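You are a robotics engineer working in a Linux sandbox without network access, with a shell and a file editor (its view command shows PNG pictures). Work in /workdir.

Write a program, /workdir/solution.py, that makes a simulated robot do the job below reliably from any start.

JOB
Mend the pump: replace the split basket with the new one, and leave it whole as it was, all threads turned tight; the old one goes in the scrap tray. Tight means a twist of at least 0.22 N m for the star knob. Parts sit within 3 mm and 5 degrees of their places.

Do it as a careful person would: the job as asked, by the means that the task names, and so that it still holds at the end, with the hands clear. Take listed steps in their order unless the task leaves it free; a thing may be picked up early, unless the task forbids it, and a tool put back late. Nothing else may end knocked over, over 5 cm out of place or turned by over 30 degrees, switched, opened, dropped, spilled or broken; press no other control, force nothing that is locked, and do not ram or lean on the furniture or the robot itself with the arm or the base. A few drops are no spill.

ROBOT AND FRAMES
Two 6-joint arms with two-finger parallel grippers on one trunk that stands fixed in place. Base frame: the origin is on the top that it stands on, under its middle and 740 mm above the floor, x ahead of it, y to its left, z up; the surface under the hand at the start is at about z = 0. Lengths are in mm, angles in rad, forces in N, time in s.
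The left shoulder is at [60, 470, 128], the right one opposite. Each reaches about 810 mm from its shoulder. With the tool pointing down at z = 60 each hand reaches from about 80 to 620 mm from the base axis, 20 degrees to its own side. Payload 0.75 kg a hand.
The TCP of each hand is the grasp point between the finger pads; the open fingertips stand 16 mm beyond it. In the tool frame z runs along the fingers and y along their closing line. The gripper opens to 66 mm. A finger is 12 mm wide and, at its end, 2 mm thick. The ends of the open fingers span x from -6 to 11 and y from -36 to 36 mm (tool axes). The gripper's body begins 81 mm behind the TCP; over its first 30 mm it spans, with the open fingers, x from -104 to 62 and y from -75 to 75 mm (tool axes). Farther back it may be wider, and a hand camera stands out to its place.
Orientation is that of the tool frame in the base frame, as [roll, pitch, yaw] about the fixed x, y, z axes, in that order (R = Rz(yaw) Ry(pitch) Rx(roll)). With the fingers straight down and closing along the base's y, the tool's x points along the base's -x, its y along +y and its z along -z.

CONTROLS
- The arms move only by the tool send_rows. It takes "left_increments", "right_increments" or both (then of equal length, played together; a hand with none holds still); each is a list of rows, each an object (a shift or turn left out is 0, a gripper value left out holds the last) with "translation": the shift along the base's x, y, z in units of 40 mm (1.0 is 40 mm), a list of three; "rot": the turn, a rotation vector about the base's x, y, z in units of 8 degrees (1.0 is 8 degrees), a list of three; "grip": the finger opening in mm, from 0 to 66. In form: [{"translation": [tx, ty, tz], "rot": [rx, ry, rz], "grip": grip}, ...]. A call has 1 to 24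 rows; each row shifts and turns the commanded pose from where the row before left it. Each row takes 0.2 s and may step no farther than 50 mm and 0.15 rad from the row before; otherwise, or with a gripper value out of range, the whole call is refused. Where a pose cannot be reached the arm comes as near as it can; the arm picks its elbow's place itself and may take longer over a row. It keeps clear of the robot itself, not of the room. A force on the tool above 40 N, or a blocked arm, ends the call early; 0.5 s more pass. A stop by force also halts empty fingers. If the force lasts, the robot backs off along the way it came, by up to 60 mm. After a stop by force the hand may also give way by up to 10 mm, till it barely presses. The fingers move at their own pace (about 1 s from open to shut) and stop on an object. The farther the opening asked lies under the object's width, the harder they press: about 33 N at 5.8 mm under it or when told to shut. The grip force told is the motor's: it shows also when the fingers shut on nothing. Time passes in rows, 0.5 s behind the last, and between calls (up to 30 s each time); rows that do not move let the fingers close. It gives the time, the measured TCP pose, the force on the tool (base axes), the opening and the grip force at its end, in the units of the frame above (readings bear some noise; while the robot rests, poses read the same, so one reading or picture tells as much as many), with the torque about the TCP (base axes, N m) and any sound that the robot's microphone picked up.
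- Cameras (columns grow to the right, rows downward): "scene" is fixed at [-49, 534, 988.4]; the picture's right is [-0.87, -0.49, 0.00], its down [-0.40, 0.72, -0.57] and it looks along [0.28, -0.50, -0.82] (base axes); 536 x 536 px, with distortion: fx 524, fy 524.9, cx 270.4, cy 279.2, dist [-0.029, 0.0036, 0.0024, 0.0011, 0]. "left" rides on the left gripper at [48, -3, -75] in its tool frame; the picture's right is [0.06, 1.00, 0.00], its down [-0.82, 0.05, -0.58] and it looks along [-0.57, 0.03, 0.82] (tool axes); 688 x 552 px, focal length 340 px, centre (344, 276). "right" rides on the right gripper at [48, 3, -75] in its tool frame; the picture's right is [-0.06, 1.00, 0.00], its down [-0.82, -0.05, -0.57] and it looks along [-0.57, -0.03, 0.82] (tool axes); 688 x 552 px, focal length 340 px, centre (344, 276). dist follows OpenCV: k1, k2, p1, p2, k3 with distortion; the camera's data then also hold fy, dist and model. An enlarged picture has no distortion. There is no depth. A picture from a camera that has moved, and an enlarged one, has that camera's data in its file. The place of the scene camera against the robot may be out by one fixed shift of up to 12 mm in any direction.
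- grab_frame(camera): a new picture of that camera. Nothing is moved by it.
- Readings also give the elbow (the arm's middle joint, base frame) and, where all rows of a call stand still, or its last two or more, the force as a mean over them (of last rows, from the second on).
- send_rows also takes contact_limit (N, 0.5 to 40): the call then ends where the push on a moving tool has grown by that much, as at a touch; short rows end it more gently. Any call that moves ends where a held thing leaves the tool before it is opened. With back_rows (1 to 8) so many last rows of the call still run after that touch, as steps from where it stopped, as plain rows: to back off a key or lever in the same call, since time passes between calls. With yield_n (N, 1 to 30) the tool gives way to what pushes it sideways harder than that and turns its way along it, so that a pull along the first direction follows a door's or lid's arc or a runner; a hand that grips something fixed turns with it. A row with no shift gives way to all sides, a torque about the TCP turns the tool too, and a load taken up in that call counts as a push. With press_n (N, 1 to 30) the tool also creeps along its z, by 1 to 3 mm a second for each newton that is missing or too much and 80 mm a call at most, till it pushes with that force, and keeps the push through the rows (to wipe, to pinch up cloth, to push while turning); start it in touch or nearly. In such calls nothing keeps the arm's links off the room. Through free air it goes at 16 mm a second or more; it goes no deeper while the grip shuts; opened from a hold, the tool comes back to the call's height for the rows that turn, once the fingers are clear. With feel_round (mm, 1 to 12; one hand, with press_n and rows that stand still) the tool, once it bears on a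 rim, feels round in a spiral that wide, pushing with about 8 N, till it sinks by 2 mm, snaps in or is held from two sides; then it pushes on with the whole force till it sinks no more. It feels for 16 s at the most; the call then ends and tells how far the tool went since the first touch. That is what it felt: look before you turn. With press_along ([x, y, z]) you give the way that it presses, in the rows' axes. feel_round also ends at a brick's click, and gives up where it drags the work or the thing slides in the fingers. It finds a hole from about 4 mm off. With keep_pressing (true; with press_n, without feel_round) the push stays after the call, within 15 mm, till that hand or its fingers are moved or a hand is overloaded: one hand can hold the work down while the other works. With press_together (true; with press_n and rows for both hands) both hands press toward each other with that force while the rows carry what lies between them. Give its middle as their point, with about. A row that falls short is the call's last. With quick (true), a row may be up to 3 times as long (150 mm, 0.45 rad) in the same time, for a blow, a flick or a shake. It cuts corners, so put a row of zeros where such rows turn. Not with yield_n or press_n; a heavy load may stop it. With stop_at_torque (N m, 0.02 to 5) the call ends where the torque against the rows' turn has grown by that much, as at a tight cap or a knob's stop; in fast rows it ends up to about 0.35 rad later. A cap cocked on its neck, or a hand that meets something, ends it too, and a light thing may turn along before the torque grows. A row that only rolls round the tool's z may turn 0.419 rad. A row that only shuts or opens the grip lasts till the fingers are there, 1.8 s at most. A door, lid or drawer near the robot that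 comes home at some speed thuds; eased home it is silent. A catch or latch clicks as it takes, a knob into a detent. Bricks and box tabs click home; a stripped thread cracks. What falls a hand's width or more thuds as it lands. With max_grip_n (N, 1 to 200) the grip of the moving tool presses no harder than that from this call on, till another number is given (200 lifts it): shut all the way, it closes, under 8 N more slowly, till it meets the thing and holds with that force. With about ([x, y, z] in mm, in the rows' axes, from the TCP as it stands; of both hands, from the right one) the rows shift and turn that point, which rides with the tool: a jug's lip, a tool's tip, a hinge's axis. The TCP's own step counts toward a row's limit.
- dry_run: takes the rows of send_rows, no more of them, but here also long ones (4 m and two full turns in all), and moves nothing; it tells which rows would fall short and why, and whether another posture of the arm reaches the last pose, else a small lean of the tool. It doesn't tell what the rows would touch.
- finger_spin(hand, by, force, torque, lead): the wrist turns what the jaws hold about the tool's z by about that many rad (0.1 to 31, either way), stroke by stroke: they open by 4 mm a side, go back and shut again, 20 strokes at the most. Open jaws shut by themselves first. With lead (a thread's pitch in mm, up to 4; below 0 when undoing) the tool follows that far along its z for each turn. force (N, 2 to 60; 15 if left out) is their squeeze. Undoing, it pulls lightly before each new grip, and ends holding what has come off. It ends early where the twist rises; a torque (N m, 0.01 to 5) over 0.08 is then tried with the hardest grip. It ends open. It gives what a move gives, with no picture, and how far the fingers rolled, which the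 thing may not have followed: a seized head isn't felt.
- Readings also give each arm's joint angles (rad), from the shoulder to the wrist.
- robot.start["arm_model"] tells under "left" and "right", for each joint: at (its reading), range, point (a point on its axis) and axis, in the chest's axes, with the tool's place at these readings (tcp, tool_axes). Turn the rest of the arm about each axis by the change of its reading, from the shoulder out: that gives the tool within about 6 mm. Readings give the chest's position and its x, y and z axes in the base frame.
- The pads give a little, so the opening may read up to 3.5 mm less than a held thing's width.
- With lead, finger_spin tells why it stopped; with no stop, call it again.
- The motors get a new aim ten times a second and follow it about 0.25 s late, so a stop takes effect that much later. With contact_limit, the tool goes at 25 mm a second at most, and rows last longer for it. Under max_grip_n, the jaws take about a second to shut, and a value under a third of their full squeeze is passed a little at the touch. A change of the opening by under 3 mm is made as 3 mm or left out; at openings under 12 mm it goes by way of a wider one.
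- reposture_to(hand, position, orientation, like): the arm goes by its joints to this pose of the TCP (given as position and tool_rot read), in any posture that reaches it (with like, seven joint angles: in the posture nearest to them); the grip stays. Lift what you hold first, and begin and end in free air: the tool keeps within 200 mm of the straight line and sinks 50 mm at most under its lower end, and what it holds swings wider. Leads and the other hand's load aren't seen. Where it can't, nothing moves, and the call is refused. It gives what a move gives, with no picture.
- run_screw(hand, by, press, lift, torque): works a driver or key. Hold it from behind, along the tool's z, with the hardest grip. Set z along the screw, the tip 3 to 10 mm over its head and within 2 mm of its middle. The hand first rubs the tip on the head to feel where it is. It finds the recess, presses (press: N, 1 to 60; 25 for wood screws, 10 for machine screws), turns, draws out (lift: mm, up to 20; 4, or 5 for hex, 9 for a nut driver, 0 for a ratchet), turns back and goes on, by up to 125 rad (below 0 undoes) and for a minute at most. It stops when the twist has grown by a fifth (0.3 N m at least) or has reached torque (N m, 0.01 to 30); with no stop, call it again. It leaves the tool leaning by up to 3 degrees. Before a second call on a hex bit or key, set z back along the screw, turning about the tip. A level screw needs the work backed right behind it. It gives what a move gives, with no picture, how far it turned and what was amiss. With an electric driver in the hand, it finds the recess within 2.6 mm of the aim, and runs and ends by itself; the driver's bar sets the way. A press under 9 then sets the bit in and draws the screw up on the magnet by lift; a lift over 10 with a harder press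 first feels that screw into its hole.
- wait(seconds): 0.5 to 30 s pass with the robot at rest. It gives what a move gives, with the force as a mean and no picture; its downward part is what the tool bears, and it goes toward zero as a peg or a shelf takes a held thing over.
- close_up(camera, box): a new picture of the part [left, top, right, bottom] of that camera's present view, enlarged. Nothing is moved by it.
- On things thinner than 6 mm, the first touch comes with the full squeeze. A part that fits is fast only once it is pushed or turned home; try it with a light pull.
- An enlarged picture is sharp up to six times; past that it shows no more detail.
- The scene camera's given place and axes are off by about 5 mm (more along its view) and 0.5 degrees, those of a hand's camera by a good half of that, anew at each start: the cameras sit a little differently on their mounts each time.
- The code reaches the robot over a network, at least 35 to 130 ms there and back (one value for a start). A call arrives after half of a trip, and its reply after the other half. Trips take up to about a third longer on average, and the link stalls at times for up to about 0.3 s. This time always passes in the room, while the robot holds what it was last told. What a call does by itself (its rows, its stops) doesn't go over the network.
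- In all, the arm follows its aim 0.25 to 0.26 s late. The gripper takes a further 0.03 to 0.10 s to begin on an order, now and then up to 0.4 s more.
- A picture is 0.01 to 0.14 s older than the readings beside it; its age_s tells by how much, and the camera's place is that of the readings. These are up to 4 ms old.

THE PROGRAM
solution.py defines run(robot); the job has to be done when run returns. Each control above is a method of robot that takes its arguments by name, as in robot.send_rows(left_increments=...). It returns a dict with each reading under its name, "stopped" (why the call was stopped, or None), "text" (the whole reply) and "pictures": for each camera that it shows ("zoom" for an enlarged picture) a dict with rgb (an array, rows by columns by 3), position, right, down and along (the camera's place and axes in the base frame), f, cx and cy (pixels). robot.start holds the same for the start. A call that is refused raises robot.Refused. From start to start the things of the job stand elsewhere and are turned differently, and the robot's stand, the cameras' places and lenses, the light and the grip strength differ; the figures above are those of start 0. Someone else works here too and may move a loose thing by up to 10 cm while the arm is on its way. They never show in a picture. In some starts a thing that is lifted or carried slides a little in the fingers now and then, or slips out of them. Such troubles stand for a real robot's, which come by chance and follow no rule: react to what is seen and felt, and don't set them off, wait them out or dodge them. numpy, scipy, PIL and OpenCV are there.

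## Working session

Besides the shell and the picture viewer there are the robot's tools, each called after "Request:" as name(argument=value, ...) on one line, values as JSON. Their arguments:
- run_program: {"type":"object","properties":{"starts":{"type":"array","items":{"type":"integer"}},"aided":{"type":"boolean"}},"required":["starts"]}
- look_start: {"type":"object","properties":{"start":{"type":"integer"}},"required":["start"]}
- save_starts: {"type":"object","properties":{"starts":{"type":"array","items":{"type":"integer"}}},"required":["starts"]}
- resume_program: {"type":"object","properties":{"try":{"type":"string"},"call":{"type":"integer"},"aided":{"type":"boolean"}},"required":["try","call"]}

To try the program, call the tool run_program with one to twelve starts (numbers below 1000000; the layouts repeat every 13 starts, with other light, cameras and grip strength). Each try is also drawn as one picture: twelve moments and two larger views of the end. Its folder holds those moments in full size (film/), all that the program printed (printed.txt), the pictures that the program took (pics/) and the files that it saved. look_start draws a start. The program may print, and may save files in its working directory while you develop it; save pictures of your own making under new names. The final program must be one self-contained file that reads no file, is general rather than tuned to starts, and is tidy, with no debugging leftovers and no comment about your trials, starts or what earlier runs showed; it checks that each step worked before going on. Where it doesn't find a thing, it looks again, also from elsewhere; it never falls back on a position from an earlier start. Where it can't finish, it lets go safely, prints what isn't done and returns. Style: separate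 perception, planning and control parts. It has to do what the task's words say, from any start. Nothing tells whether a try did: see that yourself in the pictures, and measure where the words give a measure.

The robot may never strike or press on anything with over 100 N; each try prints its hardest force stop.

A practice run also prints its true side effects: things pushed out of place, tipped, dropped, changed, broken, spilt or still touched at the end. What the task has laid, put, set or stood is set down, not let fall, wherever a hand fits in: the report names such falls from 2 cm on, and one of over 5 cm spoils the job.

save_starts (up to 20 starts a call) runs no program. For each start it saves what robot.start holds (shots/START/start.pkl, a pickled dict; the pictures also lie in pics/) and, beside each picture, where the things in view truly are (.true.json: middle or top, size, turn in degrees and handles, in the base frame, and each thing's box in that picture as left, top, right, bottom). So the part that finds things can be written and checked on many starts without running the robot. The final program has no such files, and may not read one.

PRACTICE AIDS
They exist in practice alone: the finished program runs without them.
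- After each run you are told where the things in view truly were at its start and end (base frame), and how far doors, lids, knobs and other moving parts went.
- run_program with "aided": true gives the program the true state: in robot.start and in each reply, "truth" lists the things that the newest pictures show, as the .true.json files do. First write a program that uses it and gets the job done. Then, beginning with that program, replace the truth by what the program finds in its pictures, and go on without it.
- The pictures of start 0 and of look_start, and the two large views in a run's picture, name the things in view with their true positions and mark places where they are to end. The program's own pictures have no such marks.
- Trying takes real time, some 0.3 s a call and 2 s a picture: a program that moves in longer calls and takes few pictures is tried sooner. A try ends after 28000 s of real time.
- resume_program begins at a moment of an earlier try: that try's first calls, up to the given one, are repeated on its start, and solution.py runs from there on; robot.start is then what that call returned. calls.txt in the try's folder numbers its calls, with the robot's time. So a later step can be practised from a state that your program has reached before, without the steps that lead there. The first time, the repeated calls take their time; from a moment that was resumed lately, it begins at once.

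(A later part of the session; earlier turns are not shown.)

```bash
cd /workdir && ls && wc -l src/*.py && cat mk.sh
```

```text
__pycache__
bak
dev
dv.sh
ev.sh
last.sh
mk.sh
pics
runs
shots
solution.py
src
start0
tools
   113 src/a_geom.py
   144 src/b_shape.py
   125 src/c_parts.py
   228 src/d_view.py
    37 src/e_hand.py
   227 src/e_scan.py
    54 src/f_error.py
    87 src/f_world.py
    95 src/g_kin.py
   405 src/h_plan.py
   292 src/k_arm.py
   412 src/m_hand.py
   217 src/n_scout.py
   160 src/z_main.py
  2596 total
#!/bin/sh
cd /workdir; cat src/*.py dev/x.py "$@" > solution.py
```

```bash
cd /workdir && cat src/m_hand.py
```

```text
# =============================================================================
# Control: what one hand does with its camera and its fingers
# =============================================================================

NUDGED, SET_DOWN, MOVED, GUESSED = (1.5, 0.5), (4, 2), (12, 5), (25, 6)     # how far a thing may be off: mm, degrees
FIRM, STRONG, MEDIUM, LIGHT, FAINT = 200, 20, 12, 8, 2                      # grips, N
EMPTY = 0.8                                                                 # shut fingers that read less hold nothing
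SNUG, TIGHT = 0.14, 0.42                                                    # twists on a knob, N m
PROBES = ((0, 0), (1, 0), (-1, 0), (0, 0), (2, 0), (-2, 0), (0, 1), (0, -1),    # where to feel for a fit, by its play
          (1, 1), (-1, -1), (1, -1), (-1, 1))


def fit_part(view, kind, frame, doubt, pivot, others=(), radius=15):
    """Fit a part whose pose is roughly known; a knob may be turned any way."""
    turns = (0, -20, 20) if kind is STAR_KNOB else (0,)
    return best_of([search_shape(view, kind.shape, frame @ upright(0, 0, 0, turn * DEG), doubt, pivot, others, radius)
                    for turn in turns])


class Hand:
    def __init__(self, arm, world, planner):
        self.arm, self.side, self.world, self.planner = arm, arm.side, world, planner
        self.part = self.hold = None    # what is held, and its pose in the tool's frame

    # --- going ---

    def points(self):
        """Points on the hand and its load, in the tool's frame."""
        load = [] if self.part is None else [transform(self.hold, self.part.kind.shape.skin())]
        return np.vstack([hand_points(self.arm.opening)] + load)

    def way_to(self, goal):
        return self.planner.route(self.side, self.arm.tool, goal, self.points(), self.world.things() + NO_GO)

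    def travel(self, goal):
        """Go to a pose, clear of everything."""
        route = self.way_to(goal)
        if not route:
            raise Mishap(f"the {self.side} hand has no clear way")
        self.arm.sweep(route)

    def rest(self, swing=0.0):
        goal = self.planner.rest_pose(self.side, swing)
        if length(difference(goal, self.arm.tool) * [1, 1, 1, 200, 200, 200]) > 45:
            self.travel(goal)

    def look_at(self, point, distance):
        for goal in self.planner.look_poses(self.side, point, distance):
            route = self.way_to(goal)
            if route:
                self.arm.sweep(route)
                return self.view()
        raise Mishap(f"the {self.side} hand can't get a look")

    # --- seeing ---

    def view(self):
        """A new picture, from which the hold of a held part is corrected."""
        view = self.arm.view()
        if self.part is not None:
            self.see_hold(view)
        return view

    def see_hold(self, view):
        tool, kind = self.arm.tool, self.part.kind
        if self.arm.opening < EMPTY:
            raise Mishap(f"the {self.part.name} slipped out of the fingers")
        axes = np.kron(np.eye(2), (tool @ self.hold)[:3, :3] @ level_axes(inverse(self.hold)))
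        doubt = axes @ spread(0.6 if kind is CLAMP_BAR else 2.5, 0.5, 3, 1, 4, 1) @ axes.T
        if kind is STAR_KNOB:
            doubt += spread(0, 0, 0, 2, 2, 12)
        fit = fit_part(view, kind, tool @ self.hold, doubt, transform(tool @ self.hold, UP * kind.handle), radius=30)
        if fit.is_good(0.5):
            self.hold = inverse(tool) @ fit.frame
        return fit.is_good(0.5)

    def in_the_way(self, part=None):
        """What may hide a loose part, or else the pump, as (shape, frame) pairs."""
        things = self.world.loose() if part is None else self.world.things(part)
        held = [] if self.part is None else [(self.part.kind.shape, self.arm.tool @ self.hold)]
        return [(things, np.eye(4))] + held

    def see_pump(self, view, drifts=(NUDGED,), guess=None, but=None):
        """Correct the pump's place; tells whether the picture shows it."""
        for drift in drifts:
            frame = self.arm.locate(view, self.world.pump_shape(but), self.world.pump if guess is None else guess,
                                    drift, self.in_the_way())
            if frame is not None:
                self.world.pump = frame
                return True
        return False

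    def see_loose(self, view, part, drift=MOVED, guess=None):
        """Correct the place of a part that is not on its seat; tells whether the picture shows it."""
        if guess is None and part.fallen:
            fit = fit_freely(view, part.kind, part.frame, self.in_the_way(part), 60)
            frame = fit.frame if fit.is_good(part.kind.support) else None
        else:
            frame, others = part.frame if guess is None else guess, self.in_the_way(part)
            if part.kind is STRAINER_BASKET and drift != SET_DOWN:
                frame = frame @ handle_turn(view, self.arm.match(view, BASKET, frame, drift, others)[0].frame)
            frame = self.arm.locate(view, part.kind.shape, frame, drift, others, part.kind.support)
        if frame is not None:
            part.frame = frame
        return frame is not None

    def see_mount(self, view, part, doubt):
        """Correct where a part sits on the pump; tells whether the picture shows it."""
        frame = self.world.frame_of(part)
        others = [(self.world.pump_shape(part), self.world.pump)]
        fit = fit_part(view, part.kind, frame, doubt, transform(frame, UP * part.kind.handle), others)
        if not fit.is_good(0.55):
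            return False
        height, part.mount = part.mount[2, 3], inverse(self.world.pump) @ fit.frame
        if part.kind is STAR_KNOB and abs(part.mount[2, 3] - height) < 2.5:
            part.mount[2, 3] = height   # the count of its turns tells this far better than a picture
        return True

    def see_closely(self, part):
        """Correct the place of a part that is under the hand."""
        view = self.view()
        if part.mount is None:
            seen = self.see_loose(view, part, SET_DOWN)
        else:
            self.see_pump(view)
            seen = self.see_mount(view, part, spread(1.5, 1.5, 1, 0.3, 0.3, 12 if part.kind is STAR_KNOB else 1))
        if not seen:
            raise Mishap(f"the {part.name} is not where it was")

    # --- taking ---

    def reach(self, part, hold):
        """Put the open fingers round a part; gives the tool's axes there."""
        arm, world, kind = self.arm, self.world, part.kind
        before = world.frame_of(part)
        arm.grip(opening_for(part))
        self.travel(backed(before @ inverse(hold)))
        self.see_closely(part)
        frame = world.frame_of(part)
        shift = transform(frame, UP * kind.handle) - transform(before, UP * kind.handle)
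        grasp = frame @ inverse(hold) if part.flat else shifted(before @ inverse(hold), shift)
        arm.settle(backed(grasp), 3.0, tries=2)
        for _ in range(2):
            arm.glide(grasp, 8)
            if arm.tool[2, 3] < grasp[2, 3] + 6:
                break
        else:
            raise Mishap(f"the fingers met something at the {part.name}")
        arm.settle(grasp, 1.0, pad_of(kind), tries=4)
        return grasp[:3, :3]

    def clasp(self, part, force):
        """Shut the fingers on a part; gives the hold."""
        hold = inverse(self.arm.tool) @ self.world.frame_of(part)
        if not (EMPTY if part.fallen else part.kind.width - 4.5) <= self.arm.grip(0, force) <= part.width + 4.5:
            raise Mishap(f"the fingers missed the {part.name}")
        return hold if part.fallen else shifted(hold, (0, -transform(hold, UP * part.kind.handle)[1], 0))

    def adopt(self, part, hold):
        self.part, self.hold, self.arm.load = part, hold, part.kind.weight
        part.frame, part.mount, part.tight, part.cramped = None, None, False, False

    def lift(self, height, guarded):
        """Draw the held part straight up; where guarded, bit by bit, letting go if it is caught."""
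        arm, name = self.arm, self.part.name
        start = arm.tool
        for rise in (7, 16, 28) if guarded else ():
            arm.glide(shifted(start, UP * rise), 5, free=False)
            if arm.tool[2, 3] < start[2, 3] + rise - 9:
                arm.glide(start, 5, free=False)
                self.let_go()
                raise Mishap(f"the {name} is caught")
        arm.glide(shifted(start, UP * height), 10)

    def take(self, part, hold):
        on_pump, raised = part.mount is not None, self.world.frame_of(part)[2, 3] > RIM_Z / 2
        axes = self.reach(part, hold)
        if on_pump and part.kind is STAR_KNOB:
            Knobwork(self, part, axes).unscrew()
        else:
            self.adopt(part, self.clasp(part, FIRM))
            self.lift(lift_for(part, on_pump), on_pump or raised)
        self.view()

    def come_clear(self, part):
        """Get away from the work on a part after a mishap, with the part if it is still held."""
        arm = self.arm
        if self.part is not None and arm.grip(0, FIRM) < EMPTY:
            self.let_go()
        if self.part is None:
            arm.grip(OPEN)
            if arm.tool[2, 3] < 300:
                self.withdraw()
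            return
        frame = arm.tool @ self.hold
        on_pump = length((frame - self.world.pump @ part.seat)[:2, 3]) < 40
        rise = (part.seat[2, 3] if on_pump else 0.0) + lift_for(part, on_pump) - frame[2, 3]
        if rise > 5:
            self.lift(rise, on_pump and rise > 28)
        self.view()

    # --- putting ---

    def over(self, frame, height):
        """The tool pose that holds the part so high over frame."""
        return shifted(frame, UP * height) @ inverse(self.hold)

    def height_over(self, frame):
        return (self.arm.tool @ self.hold)[2, 3] - frame[2, 3]

    def lower(self, frame, beyond):
        """Lower the held part toward frame, and up to beyond mm past it, till it bears; gives its height over frame."""
        height = aim = self.height_over(frame)
        while aim > -beyond and height - aim < 4 + np.clip(height - 1, 0, 3):
            aim = min(aim, height + 2) - 3
            self.arm.glide(self.over(frame, aim), 4, free=False)
            height = self.height_over(frame)
        return height

    def let_go(self):
        """Open the fingers; gives where the part was."""
        frame, part = self.arm.tool @ self.hold, self.part
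        self.arm.relax()
        self.arm.grip(min(OPEN, max(self.arm.opening + 16, opening_for(part))))
        self.part, self.hold, self.arm.load, part.trail = None, None, 0.0, frame[:3, 3]
        return frame

    def withdraw(self):
        self.arm.glide(backed(self.arm.tool))

    def hover(self, places, on_pump):
        """Carry the held part to over the first of the places to which there is a way; gives that one."""
        for frame in places[:12]:
            route = self.way_to(self.over(frame, lift_for(self.part, on_pump) + (0 if on_pump else frame[2, 3])))
            if route:
                self.arm.sweep(route)
                return frame
        raise Mishap(f"the {self.side} hand can't get to a place for the {self.part.name}")

    def set_down(self, frame):
        """Stand the held part on the table or in the tray."""
        part = self.part
        self.view()
        self.arm.glide(self.over(frame, 12))
        if not -14 < self.lower(frame, 22) < 10:
            self.world.table.rule_out(frame[:3, 3])
            raise Mishap(f"the {part.name} finds no stand there")
        part.frame = levelled(self.let_go(), frame[2, 3])
        self.withdraw()

    def fit_on(self, frame):
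        """Put the held part on the pump."""
        arm, world, part, kind = self.arm, self.world, self.part, self.part.kind
        mount = shifted(inverse(world.pump) @ frame, UP * THREAD * (kind is STAR_KNOB))
        self.see_pump(self.view(), (NUDGED, MOVED))
        for offset in PROBES:
            arm.settle(self.over(world.pump @ mount, self.height_over(world.pump @ mount)), 3.0, tries=1)
            arm.glide(self.over(world.pump @ mount, kind.entry + 5), 8)
            self.see_pump(self.view())
            frame = shifted(world.pump @ mount, level_axes(arm.tool)[:, :2] @ offset * 1.4 * kind.play)
            arm.settle(self.over(frame, kind.entry + 3), 0.7 * kind.play, self.hold[:3, 3])
            if self.lower(frame, 8) < min(4.0, 0.6 * kind.entry):
                part.mount = mount
                if kind is not STAR_KNOB:
                    self.let_go()
                    return self.withdraw()
                if Knobwork(self, part, arm.tool[:3, :3]).takes_thread():
                    return self.screw_home(part, True)
        raise Mishap(f"the {part.name} does not go into its place")

    def screw_home(self, knob, on_thread):
        """Screw down a knob that is on its stud; if it turns out not to be on the thread, it is left in the hand."""
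        holds = self.planner.holds(self.side, knob, self.world.frame_of(knob), True)
        if not holds:
            raise Mishap("the star knob is out of reach")
        work = Knobwork(self, knob, self.reach(knob, holds[0][1]))
        if on_thread or not work.comes_off():
            work.screw()
            self.withdraw()


class Knobwork:
    """A hand at a knob on its stud.  Its turn counts clockwise from above, from the tool axes of the grasp."""

    def __init__(self, hand, knob, axes):
        self.hand, self.arm, self.world, self.knob, self.axes = hand, hand.arm, hand.world, knob, axes
        self.swing = hand.planner.swing(hand.side, self.world.frame_of(knob), axes)
        self.unseen = 0.0   # how far the knob has been turned since the last look at it

    @property
    def turn(self):
        return wrap(bearing(self.axes[:, 1]) - bearing(self.arm.tool[:3, 1]))

    def grasp(self, turn):
        return grasp_of(STAR_KNOB, self.world.frame_of(self.knob), turn_z(-turn) @ self.axes)

    def spin(self, turn, pace=0.41, press=0.0, **options):
        """Bring the hand round the knob's axis to a turn; tells whether a torque limit ended that."""
        if hangs_straight(self.axes):
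            return self.arm.roll(turn - self.turn, pace, **options)
        return self.arm.orbit(self.world.frame_of(self.knob)[:3, 3], turn - self.turn, pace, press, **options)

    def look(self):
        """Correct the pump's place by the knob's."""
        knob, before = self.knob, self.knob.mount
        if not self.hand.see_mount(self.hand.view(), knob, spread(1.5, 1.5, 2, 0.1, 0.1, 12)):
            raise Mishap("the star knob is not where it was")
        shift = self.world.pump[:3, :3] @ (knob.mount - before)[:3, 3]
        self.world.pump = shifted(self.world.pump, shift * (1, 1, 0))
        knob.mount = upright(*before[:2, 3], knob.mount[2, 3], yaw_of(knob.mount))
        self.unseen = 0.0

    def regrip(self, turn):
        """Let go and bring the open fingers round to a turn."""
        self.spin(turn, grip=opening_for(self.knob))
        if self.unseen > 1.5 * TURN:
            self.look()
        self.arm.settle(self.grasp(turn), 1.3, tries=3)
        self.arm.settle(self.grasp(turn), 3.0, tries=4)

    def stroke(self, turn, force, limit, pace=0.41, press=0.0):
        """Grip the knob and go to a turn, or till the twist has grown by limit; gives the angle and whether it has."""
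        knob, before = self.knob, self.turn
        stiff = self.spin(turn, pace, press, grip=0, max_grip_n=force, stop_at_torque=limit)
        if abs(self.arm.opening - STAR_KNOB.width) > 4.5:
            raise Mishap("the fingers missed the star knob")
        angle = self.turn - before
        height = np.clip(knob.mount[2, 3] - angle * PITCH / TURN, KNOB_Z, KNOB_Z + THREAD)
        knob.mount = levelled(knob.mount @ upright(0, 0, 0, -angle), height)
        centred = length((self.arm.tool - self.grasp(self.turn))[:2, 3]) < 3
        self.unseen += abs(angle) if centred else math.inf
        return abs(angle), stiff

    def comes_off(self):
        """Draw the knob up with a grip too faint to lift the pump; tells whether it is still in the fingers then."""
        hand, arm, knob = self.hand, self.arm, self.knob
        start, hold = arm.tool, hand.clasp(knob, FAINT)
        with suppress(Mishap):
            for rise in (27, 33):
                goal = hand.planner.raised(hand.side, start, rise)
                arm.glide(shifted(start, UP * rise) if goal is None else goal, 5, free=False)
                if not 14 < arm.tool[2, 3] - start[2, 3] < 23 or arm.opening < STAR_KNOB.width - 3:
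                    break
        if arm.opening > STAR_KNOB.width - 3:
            if arm.tool[2, 3] > start[2, 3] + 21:
                hand.adopt(knob, hold)
                arm.grip(0, FIRM)
                return True
            arm.glide(start, 5, free=False)
        arm.grip(opening_for(self.knob))
        self.unseen = math.inf
        return False

    def takes_thread(self):
        """Start the held knob, pressed on its stud, on the thread; where it doesn't take, it ends held over it."""
        self.hand.part = None
        self.stroke(0.6, FIRM, TIGHT, 0.2, 2.0)
        self.arm.relax()
        return not self.comes_off()

    def unscrew(self):
        """Turn the knob off its stud, so that it comes free in the middle of the final stroke; ends holding it."""
        final = min(self.swing, 1.6)
        left = (KNOB_Z + THREAD - self.knob.mount[2, 3]) / PITCH * TURN + final / 2
        if left < 1.5 * TURN and self.comes_off():
            return
        turned = 0.0
        while turned < 2.5 * THREAD / PITCH * TURN:
            start, last = min(left, self.swing), left < max(self.swing, final + 0.1)
            self.regrip(start)
            angle, stiff = self.stroke(0.0 if last else max(-self.swing, start - left + final),
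                                       *((STRONG, 2.0) if turned < 2 else (LIGHT, TIGHT)))
            turned, left = turned + max(angle, 0.5), left - angle
            if last or stiff:
                if self.comes_off():
                    return
                left = max(left, final)
        raise Mishap("the star knob does not come off")

    def screw(self):
        """Turn the knob down its thread and tighten it."""
        turned = 0.0
        while turned < 1.6 * THREAD / PITCH * TURN:
            self.regrip(-self.swing)
            left = (self.knob.mount[2, 3] - KNOB_Z) / PITCH * TURN
            force, pace = (LIGHT, 0.41) if left > 2 * self.swing + 0.5 else (MEDIUM, 0.11)
            angle, stiff = self.stroke(self.swing, force, SNUG, pace, 0.0 if turned else 2.0)
            turned += max(angle, 0.5)
            if (stiff or self.arm.twist > SNUG) and self.tighten():
                self.knob.mount, self.knob.tight = levelled(self.knob.mount, KNOB_Z), True
                return
        raise Mishap("the star knob does not go tight")

    def tighten(self):
        """Turn the knob slowly, grip by grip, till it stands the due twist; gives up if it still runs freely."""
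        arm = self.arm
        self.unseen = math.inf
        for _ in range(6):
            self.regrip(0.0)
            arm.grip(0, FIRM)
            twists = [0.0]
            while len(twists) <= 10 and twists[-1] < TIGHT:
                arm.roll(0.03)
                twists.append(arm.twist)
            if len(twists) <= 7:
                arm.grip(opening_for(self.knob))
                return True
            if max(twists[-3:]) < SNUG:
                break
        return False
```

```bash
cd /workdir && cat src/h_plan.py
```

```text
# =============================================================================
# Planning: holds, places and routes.  A hold is a part's pose in the tool's frame.
# =============================================================================

APPROACH = 35.0     # the straight way into a grasp, along the fingers
MARGIN = 25.0       # what the hand keeps clear of things by, where it can
LEAST_GAP, TIGHTEST_GAP = 10.0, 4.0
SPACING, LEAST_SPACING = 28.0, 14.0     # between things on the table
LEAST_EASE = 0.3
LEAST_SWING = 45 * DEG
CAMERA = np.array([48.0, 0.0, -75.0])   # about where it sits, in the tool's frame
ANYWHERE, SEAT, TRAY_PLACE = "table", "seat", "tray"


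@lru_cache
def hand_points(opening):
    """Points on the fingers, the gripper's body and the wrist, in the tool's frame."""
    shape = box((-30, -75, -125), (30, 75, -81)) + box((-104, -35, -135), (70, 35, -81)) + cylinder(42, -230, -125)
    shape += box((35, -25, -81), (70, 25, -62))
    for low_x, high_x, thick, low_z, high_z in ((-6, 11, 4, 4, 16), (-15, 16, 17, -20, 4), (-29, 21, 36, -81, -20)):
        shape += box((low_x, opening / 2, low_z), (high_x, opening / 2 + thick, high_z))
        shape += box((low_x, -opening / 2 - thick, low_z), (high_x, -opening / 2, high_z))
    return shape.skin(26)


def opening_for(part):
    return part.width + 17


def pad_of(kind):
    """The point of the tool that takes a part's handle; a knob's is on the wrist's axis."""
    return np.array([0.0 if kind is STAR_KNOB else 2.5, 0.0, kind.depth])


def grasp_of(kind, frame, axes):
    """The tool pose, with these axes, that takes a part at frame by its handle."""
    return pose(transform(frame, UP * kind.handle) - axes @ pad_of(kind), axes)


def hold_for(kind, heading, tilt):
    return inverse(grasp_of(kind, np.eye(4), pointing(heading, tilt)))


def usual_holds(part, outward, on_pump):
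    """Holds on a standing part; outward is the heading, in its frame, away from the arm."""
    on_stud = on_pump and part.kind is STAR_KNOB
    turns = (0,) if on_stud else (0, -30, 30, -60, 60, -90, 90)
    headings = (0.0, math.pi) if part.flat else [outward + turn * DEG for turn in turns]
    tilts = range(0, 41, 2 if on_stud else 4)
    return [hold_for(part.kind, heading, tilt * DEG) for heading in headings for tilt in tilts]


def lowest(kind, frame):
    return transform(frame, kind.whole.skin(8))[:, 2].min()


def drawn_back(part, frame, holds):
    """Holds on a fallen part, each as deep as the hand stays clear of the part and of what it lies on."""
    hand, floor = hand_points(opening_for(part)), lowest(part.kind, frame)
    for deepest in holds:
        depths = [shifted(deepest, UP * back) for back in range(0, 15 - part.kind.depth, 3)]
        yield from [hold for hold in depths if transform(frame @ inverse(hold), hand)[:, 2].min() > floor + 1.5
                    and part.kind.whole.gap(within(hold, hand)).min() > 0][:1]


def rescue_holds(part, frame):
    """Holds from all round on the handle of a fallen part."""
    steps = int(np.clip(lean_of(frame) / DEG + 24, 40, 176) / 8)
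    headings = (0.0, math.pi) if part.flat else bearing(-frame[2, :3]) + np.arange(12) * TURN / 12
    offsets = (0, -32, 32, -64, 64) if part.kind is CLAMP_BAR else (0,)
    return drawn_back(part, frame, [hold_for(part.kind, heading, step * 8 * DEG) @ pose((offset, 0, 0))
                                    for heading, step, offset in product(headings, range(-steps, steps + 1), offsets)])


def pinches(part, frame):
    """Holds that serve only to shift a fallen part: any way across a knob, or on the rim of a lying basket."""
    tools = []
    if part.kind is STAR_KNOB:
        turns = [pointing(heading * DEG, tilt * DEG) for heading in range(0, 360, 15) for tilt in range(-48, 49, 8)]
        tools = [pose(transform(frame, part.kind.middle) - axes @ pad_of(part.kind), axes) for axes in turns]
    elif part.rolls:
        for turn, roll in product(range(-24, 25, 8), (-90, 90)):
            rim = frame @ upright(0, 0, 98, bearing(frame[2, :3]) + turn * DEG)
            tools.append(rim @ pose((61, 0, 0), turn_y(-90 * DEG) @ turn_z(roll * DEG)))
    return drawn_back(part, frame, [inverse(tool) @ frame for tool in tools])


def tilt_of(hold):
    """How far the fingers lean from the held part's axis."""
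    return math.acos(np.clip(-hold[2, 2], -1, 1))


def stance(kind, hold):
    """How a held part meets the table at the origin: upright, or leaning as far as it takes to keep the hand up."""
    body, behind = hand_points(kind.width), upright(0, 0, 0, -bearing(-hold[2, :3]))
    for lean in range(0, 121, 4):
        frame = inverse(behind) @ kind.resting(-lean) @ behind if lean else np.eye(4)
        if transform(frame @ inverse(hold), body[body[:, 2] < -30])[:, 2].min() > LEAST_GAP + 2:
            break
    return frame


def backed(tool, distance=APPROACH):
    return shifted(tool, -distance * tool[:3, 2])


def level_axes(tool):
    """Upright axes with y under the fingers' closing line."""
    return turn_z(bearing(tool[:3, 1]) - TURN / 4)


def hangs_straight(axes):
    return -axes[2, 2] > math.cos(3 * DEG)


def lift_for(part, on_pump):
    """How far a part goes straight up from its place before it is free."""
    if not on_pump:
        return 60.0 if part.kind is STRAINER_BASKET else 40.0
    return (RIM_Z + 28 if part.kind is STRAINER_BASKET else STUD_TOP + 13) - part.seat[2, 3]


@dataclass
class Carry:
    """A way to take a part: with which arm, how held, to which goal, and to which spot if it is to change hands."""
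    cost: float
    side: str
    hold: np.ndarray
    goal: str
    relay: np.ndarray = None


class Planner:
    def __init__(self, world, chains):
        self.world, self.chains, self.spacing = world, chains, SPACING
        self.rescue_gap = LEAST_GAP     # what the hand keeps clear of things by at a fallen part

    # --- single poses ---

    def rest_pose(self, side, swing=0.0, radius=240.0):
        """Up and out of the way, swung by so much toward the middle."""
        shoulder = self.chains[side].shoulder
        heading = -math.copysign(swing, shoulder[1])
        return pose(shoulder * (1, 1, 0) + turn_z(heading) @ (radius, 0, 345), pointing(heading, 5 * DEG))

    def gaps(self, side, q, cloud, obstacles):
        """How far the forearm, and a cloud of points, stay off the obstacles and off the unknown areas."""
        forearm = self.chains[side].forearm(q)
        return np.array([min(gap(cloud).min(), gap(forearm).min() - ARM_RADIUS)
                         for gap in (obstacles.gap, self.world.table.clearance)])

    def look_poses(self, side, point, distance):
        """Poses from which the hand's camera sees point past the fingers, from about that far, best first."""
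        chain, things = self.chains[side], self.world.things()
        heading, obstacles, hidden = bearing(point - chain.shoulder), things + NO_GO, []
        ray = np.array([-math.sin(15 * DEG), 0, math.cos(15 * DEG)])
        halo = np.array([(0, 0, 0), (1, 0, 0), (-1, 0, 0), (0, 1, 0), (0, -1, 0)]) * (25 if point[2] < RIM_Z else 0)
        for turn, farther in product((0, 90, -90, 150, -150), (0, 50, 100, 160, -50)):
            for tilt in range(0, 61, 5):
                axes = pointing(heading + turn * DEG, tilt * DEG)
                tool = pose(point - axes @ (CAMERA + (distance + farther) * ray), axes)
                cloud = transform(tool, hand_points(OPEN))
                if chain.ease(tool) > 0.6 and self.gaps(side, chain.angles(tool), cloud, obstacles).min() > MARGIN:
                    share = things.hides(transform(tool, CAMERA), point + (halo - 45 * ray) @ axes.T).mean()
                    if share:
                        hidden.append((share, tool))
                    else:
                        yield tool
                    break
        yield from (tool for _, tool in sorted(hidden, key=lambda option: option[0]))

    def raised(self, side, tool, rise):
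        """The tool pose so much higher, leaning outward as far as its reach demands, or None."""
        chain = self.chains[side]
        axis = np.cross(tool[:3, 3] - chain.shoulder, UP)
        for lean in range(0, 31, 5):
            higher = nudge(np.r_[UP * rise, axis / length(axis) * lean * DEG], tool[:3, 3]) @ tool
            if chain.ease(higher) > LEAST_EASE:
                return higher
        return None

    def swing(self, side, frame, axes):
        """How far the tool can turn either way, from these axes, about a knob on its stud."""
        if hangs_straight(axes):
            return 2.6
        top = levelled(frame, KNOB_Z + THREAD)
        for turn in range(80, 0, -5):
            ends = [grasp_of(STAR_KNOB, top, turn_z(s * turn * DEG) @ axes) for s in (-1, 1)]
            if all(self.chains[side].ease(end) > 0.55 for end in ends):
                return turn * DEG
        return 0.0

    # --- holds and places ---

    def strain(self, side, part, frame, hold, on_pump, obstacles):
        """How awkward it is to have a part so held at frame, or None; less need be spared once it is in the hand."""
        chain, tool, held = self.chains[side], frame @ inverse(hold), self.world.frame_of(part) is None
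        ease = min(chain.ease(t) for t in (tool, shifted(tool, UP * lift_for(part, on_pump)), backed(tool)))
        if ease < (0 if held else LEAST_EASE):
            return None
        if on_pump and part.kind is STAR_KNOB and not held and self.swing(side, frame, tool[:3, :3]) < LEAST_SWING:
            return None
        hand = hand_points(opening_for(part))
        points, tips, q = transform(tool, hand), hand[:, 2] >= -30, chain.angles(tool)
        gap, leeway = self.gaps(side, q, points[~tips], obstacles)
        gap = min(gap, obstacles.gap(points[tips]).min() + LEAST_GAP * part.fallen, points[~tips, 2].min(),
                  PUMP.gap(within(self.world.pump, points[~tips])).min())
        if gap < (TIGHTEST_GAP if held else self.rescue_gap if part.fallen else LEAST_GAP):
            return None
        hard_to_retake = held and not on_pump and (gap < LEAST_GAP + 4 or ease < LEAST_EASE)
        return (14 * (1 - ease) + 3 * abs(q[5]) + 6 * abs(q[3]) + max(0.0, MARGIN - gap) + max(0.0, MARGIN - leeway)
                + 60 * hard_to_retake)

    def obstacles_for(self, part, on_pump):
        """What the whole hand has to keep clear of at a part; on the pump, the fingertips may come near that."""
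        return NO_GO + (self.world.loose([part]) if on_pump else self.world.things(part))

    def holds(self, side, part, frame, on_pump, on_fallen=rescue_holds):
        """The holds in which an arm can take a part at frame, as (cost, hold), best first."""
        obstacles, outward = self.obstacles_for(part, on_pump), bearing(frame[:3, 3] - self.chains[side].shoulder)
        found = []
        for hold in on_fallen(part, frame) if part.fallen else usual_holds(part, outward - yaw_of(frame), on_pump):
            strain = self.strain(side, part, frame, hold, on_pump, obstacles)
            if strain is not None:
                tilt = max(tilt_of(hold), tilt_of(frame @ inverse(hold))) / DEG
                offset = length(transform(hold, UP * part.kind.handle) - pad_of(part.kind))
                found.append((strain + tilt * (2 if part.kind is STAR_KNOB else 0.7) + 0.4 * offset, hold))
        return sorted(found, key=lambda option: option[0])

    def facing(self, side, position, hold, turns):
        """Frames at position in which the hand points outward, but for the turns (degrees)."""
        outward = bearing(position - self.chains[side].shoulder) - bearing(-hold[0, :3])
        return [upright(*position, outward + turn * DEG) for turn in turns]

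    def spots(self, side, part):
        """Bare places on the table for a part, as (cost, position), its berth and then the best first."""
        world, radius = self.world, np.abs(part.kind.shape.edges[:, :2]).max()
        reach = 0.5 * radius if part.kind is CLAMP_BAR else radius
        places = world.table.grid[::5, ::5].reshape(-1, 3)
        room = np.minimum(world.table.room(places), world.taken(part).gap(places + UP * 10) - 15) - reach
        out = np.linalg.norm((places - self.chains[side].shoulder)[:, :2], axis=1)
        excess = [(70 - room) / 2.5, (120 - places[:, 0]) / 8, (places[:, 0] - world.table.front - 40) / 5,
                  (np.abs(places[:, 1]) - 430) / 12, (130 - ROBOT.gap(places + UP * 150)) / 4,
                  (130 - world.table.clearance(places)) / 4]
        from_pump = np.linalg.norm(places - world.pump[:3, 3], axis=1)
        cost = np.abs(out - 360) / 12 + from_pump / 60 + np.maximum(excess, 0).sum(0)
        order = [i for i in np.argsort(cost) if room[i] > self.spacing - 14 and 190 < out[i] < 640]
        return ([] if part.berth is None else [(0.0, part.berth[:3, 3])]) + [(cost[i], places[i]) for i in order]

    def with_room(self, part, frames):
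        """Those of the frames, all at one spot, at which a part stands on bare table, clear of everything else."""
        skin = part.kind.shape.skin() * (1, 1, 0)
        points = np.array([transform(frame, skin) for frame in frames])
        kept = part.berth is not None and length((frames[0] - part.berth)[:2, 3]) < 1
        free = self.world.taken(part).gap(points + UP * 10).min(1) > (LEAST_SPACING if kept else self.spacing)
        free &= self.world.table.room(points).min(1) > (4 if kept else 12)
        return [frame for frame, is_free in zip(frames, free) if is_free]

    def places(self, side, part, hold, goal):
        """Where a held part can go, as (cost, frame), best first."""
        world, kind = self.world, part.kind
        obstacles = self.obstacles_for(part, goal == SEAT)
        if goal == SEAT:
            seat = world.pump @ part.seat
            if kind is STAR_KNOB:
                groups = [[(0.0, frame) for frame in self.facing(side, seat[:3, 3], hold, (0,))]]
            else:
                turns, cost = ((0, 180), 4.0) if kind.flat else (range(0, 360, 30), 25.0)
                groups = [[(cost if turn else 0.0, seat @ upright(0, 0, 0, turn * DEG)) for turn in turns]]
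        elif goal == TRAY_PLACE:
            groups = [[(abs(x) + abs(y), frame) for x in (0, -12, 12) for y in (0, -12, 12) for frame in
                       self.facing(side, transform(world.tray.frame, (x, y, TRAY_FLOOR)), hold, range(-90, 91, 30))]]
        else:
            if world.old.mount is not None:
                obstacles += BASKET.placed(world.tray.frame)
            standing = stance(kind, hold)
            groups = ([(cost, frame @ standing) for frame in
                       self.with_room(part, self.facing(side, spot, hold, range(-90, 91, 30)))]
                      for cost, spot in self.spots(side, part)[:150])
        found = []
        for group in groups:
            strains = [(cost, frame, self.strain(side, part, frame, hold, goal == SEAT, obstacles))
                       for cost, frame in group]
            found += [(cost + strain, frame) for cost, frame, strain in strains if strain is not None]
            if len(found) > 25:
                break
        return sorted(found, key=lambda option: option[0])

    def direct(self, part, frame, on_pump, goal, sides):
        """The best way to bring a part from frame to goal in one hold, or None."""
        best, most = None, 2 if goal == ANYWHERE and not part.fallen else None
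        for side in sides:
            for cost, hold in self.holds(side, part, frame, on_pump)[:most]:
                if best is not None and cost >= best.cost:
                    break
                places = self.places(side, part, hold, goal)
                if places:
                    total = cost + places[0][0] * (0.5 if goal == ANYWHERE else 1.0)
                    if best is None or total < best.cost:
                        best = Carry(total, side, hold, goal)
        return best

    def carry(self, part, goal):
        """The best way to bring a part to goal, or None; one that has fallen or changes hands goes by the table."""
        frame, on_pump, goal = self.world.frame_of(part), part.mount is not None, ANYWHERE if part.fallen else goal
        best = self.direct(part, frame, on_pump, goal, self.chains)
        if best is None and part.fallen:
            ways = (way for side in self.chains for way in self.relays(part, frame, False, side, side, goal))
            return next(ways, None)
        if goal == ANYWHERE or (best is not None and best.cost < 55):
            return best
        end = self.world.pump @ part.seat if goal == SEAT else self.world.tray.frame
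        for second in self.chains:
            if self.direct(part, end, goal == SEAT, goal, [second]) is None:
                continue
            for first in self.chains:
                for relay in islice(self.relays(part, frame, on_pump, first, second, goal), 6):
                    if best is None or relay.cost < best.cost:
                        best = relay
                    if relay.cost < 70:
                        break
        return best

    def relays(self, part, frame, on_pump, first, second, goal):
        """Ways for one arm to bring a part to a spot from which the second can take it to goal."""
        holds, obstacles = self.holds(first, part, frame, on_pump, pinches)[:8], self.obstacles_for(part, False)
        foot = transform(frame, part.kind.middle) * (1, 1, 0) + UP * lowest(part.kind, frame)
        attitude = shifted(frame, -foot) if part.fallen else np.eye(4)
        shoulders = np.array([self.chains[side].shoulder for side in (first, second)])
        spots = sorted(self.spots(first, part), key=lambda s: s[0] / 4 + max(400, *map(length, s[1] - shoulders)) / 10)
        for _, spot in spots[:40 if holds else 0]:
            for place in self.with_room(part, [upright(*spot, turn * DEG) for turn in range(0, 360, 30)]):
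                place = place @ attitude
                strains = [(cost, hold, self.strain(first, part, place, hold, False, obstacles))
                           for cost, hold in holds]
                ways = [(cost + strain, hold) for cost, hold, strain in strains if strain is not None]
                onward = self.direct(part, place, False, goal, [second]) if ways else None
                if onward is not None:
                    cost, hold = min(ways, key=lambda way: way[0])
                    yield Carry(30 + max(cost, onward.cost), first, hold, ANYWHERE, place)
                    break

    def keep_berths(self):
        """Keep places on the table for what changes hands or comes off; tells whether there is room for all."""
        world = self.world
        for part in world.parts:
            part.berth = None
        parked = [(part, ANYWHERE) for part in [world.lid, world.bar] + world.knobs]
        for part, goal in [(world.old, TRAY_PLACE), (world.new, SEAT)] + parked:
            way = self.carry(part, goal)
            if way is None:
                return False
            part.berth = self.places(way.side, part, way.hold, goal)[0][1] if goal == ANYWHERE else way.relay
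        return True

    # --- routes ---

    def route(self, side, start, goal, points, obstacles):
        """Tool poses between which the arm can go by its joints from start to goal, or None.

        points are those of the hand and its load, in the tool's frame.
        """
        chain = self.chains[side]

        def gaps(q):
            """From the known things and from the unknown areas; and where the tool is."""
            tool = chain.tool(q)
            cloud = transform(tool, points)
            room = self.gaps(side, q, cloud, obstacles)
            return np.minimum(room, (min(cloud[:, 2].min() + 8, chain.elbow_room(q)), np.inf)), tool[:3, 3]

        nodes = [start, goal]
        for end in (start, goal):
            nodes += [self.raised(side, end, rise) for rise in (40, 90, 150, 220, 300) if end[2, 3] + rise < 520]
            for rise in (0, 70):
                nodes += [self.raised(side, shifted(end, turn_z(turn * DEG) @ (100, 0, 0)), rise)
                          for turn in range(0, 360, 45)]
        nodes = [node for node in nodes if node is not None]
        postures = np.array([chain.angles(node) for node in nodes])
        ends = [gaps(q) for q in postures[:2]]

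        def toll(q):
            """What it costs to pass through a posture that comes near things."""
            room, place = gaps(q)
            near_ends = [at_end - (1.5, 6) + 0.3 * length(place - end) for at_end, end in ends]
            due = np.min([(MARGIN, MARGIN)] + near_ends, axis=0)
            return np.inf if room[0] < min(due[0], LEAST_GAP) else np.maximum(due - room, 0) @ (300, 150)

        lengths = np.linalg.norm((postures[:, None] - postures) * [400, 450, 350, 100, 150, 30], axis=-1) + 60
        costs, checked = lengths + [toll(q) for q in postures], set()
        while True:
            before = dijkstra(costs, indices=0, return_predecessors=True)[1]
            if before[1] < 0:
                return None
            order = [1]
            while order[0] != 0:
                order.insert(0, before[order[0]])
            legs = [leg for leg in zip(order, order[1:]) if leg not in checked]
            if not legs:
                return [nodes[i] for i in order[1:]]
            a, b = legs[0]
            costs[a, b] += max(map(toll, np.linspace(postures[a], postures[b], 3 + int(lengths[a, b] / 22))[1:-1]))
            checked.add((a, b))
```

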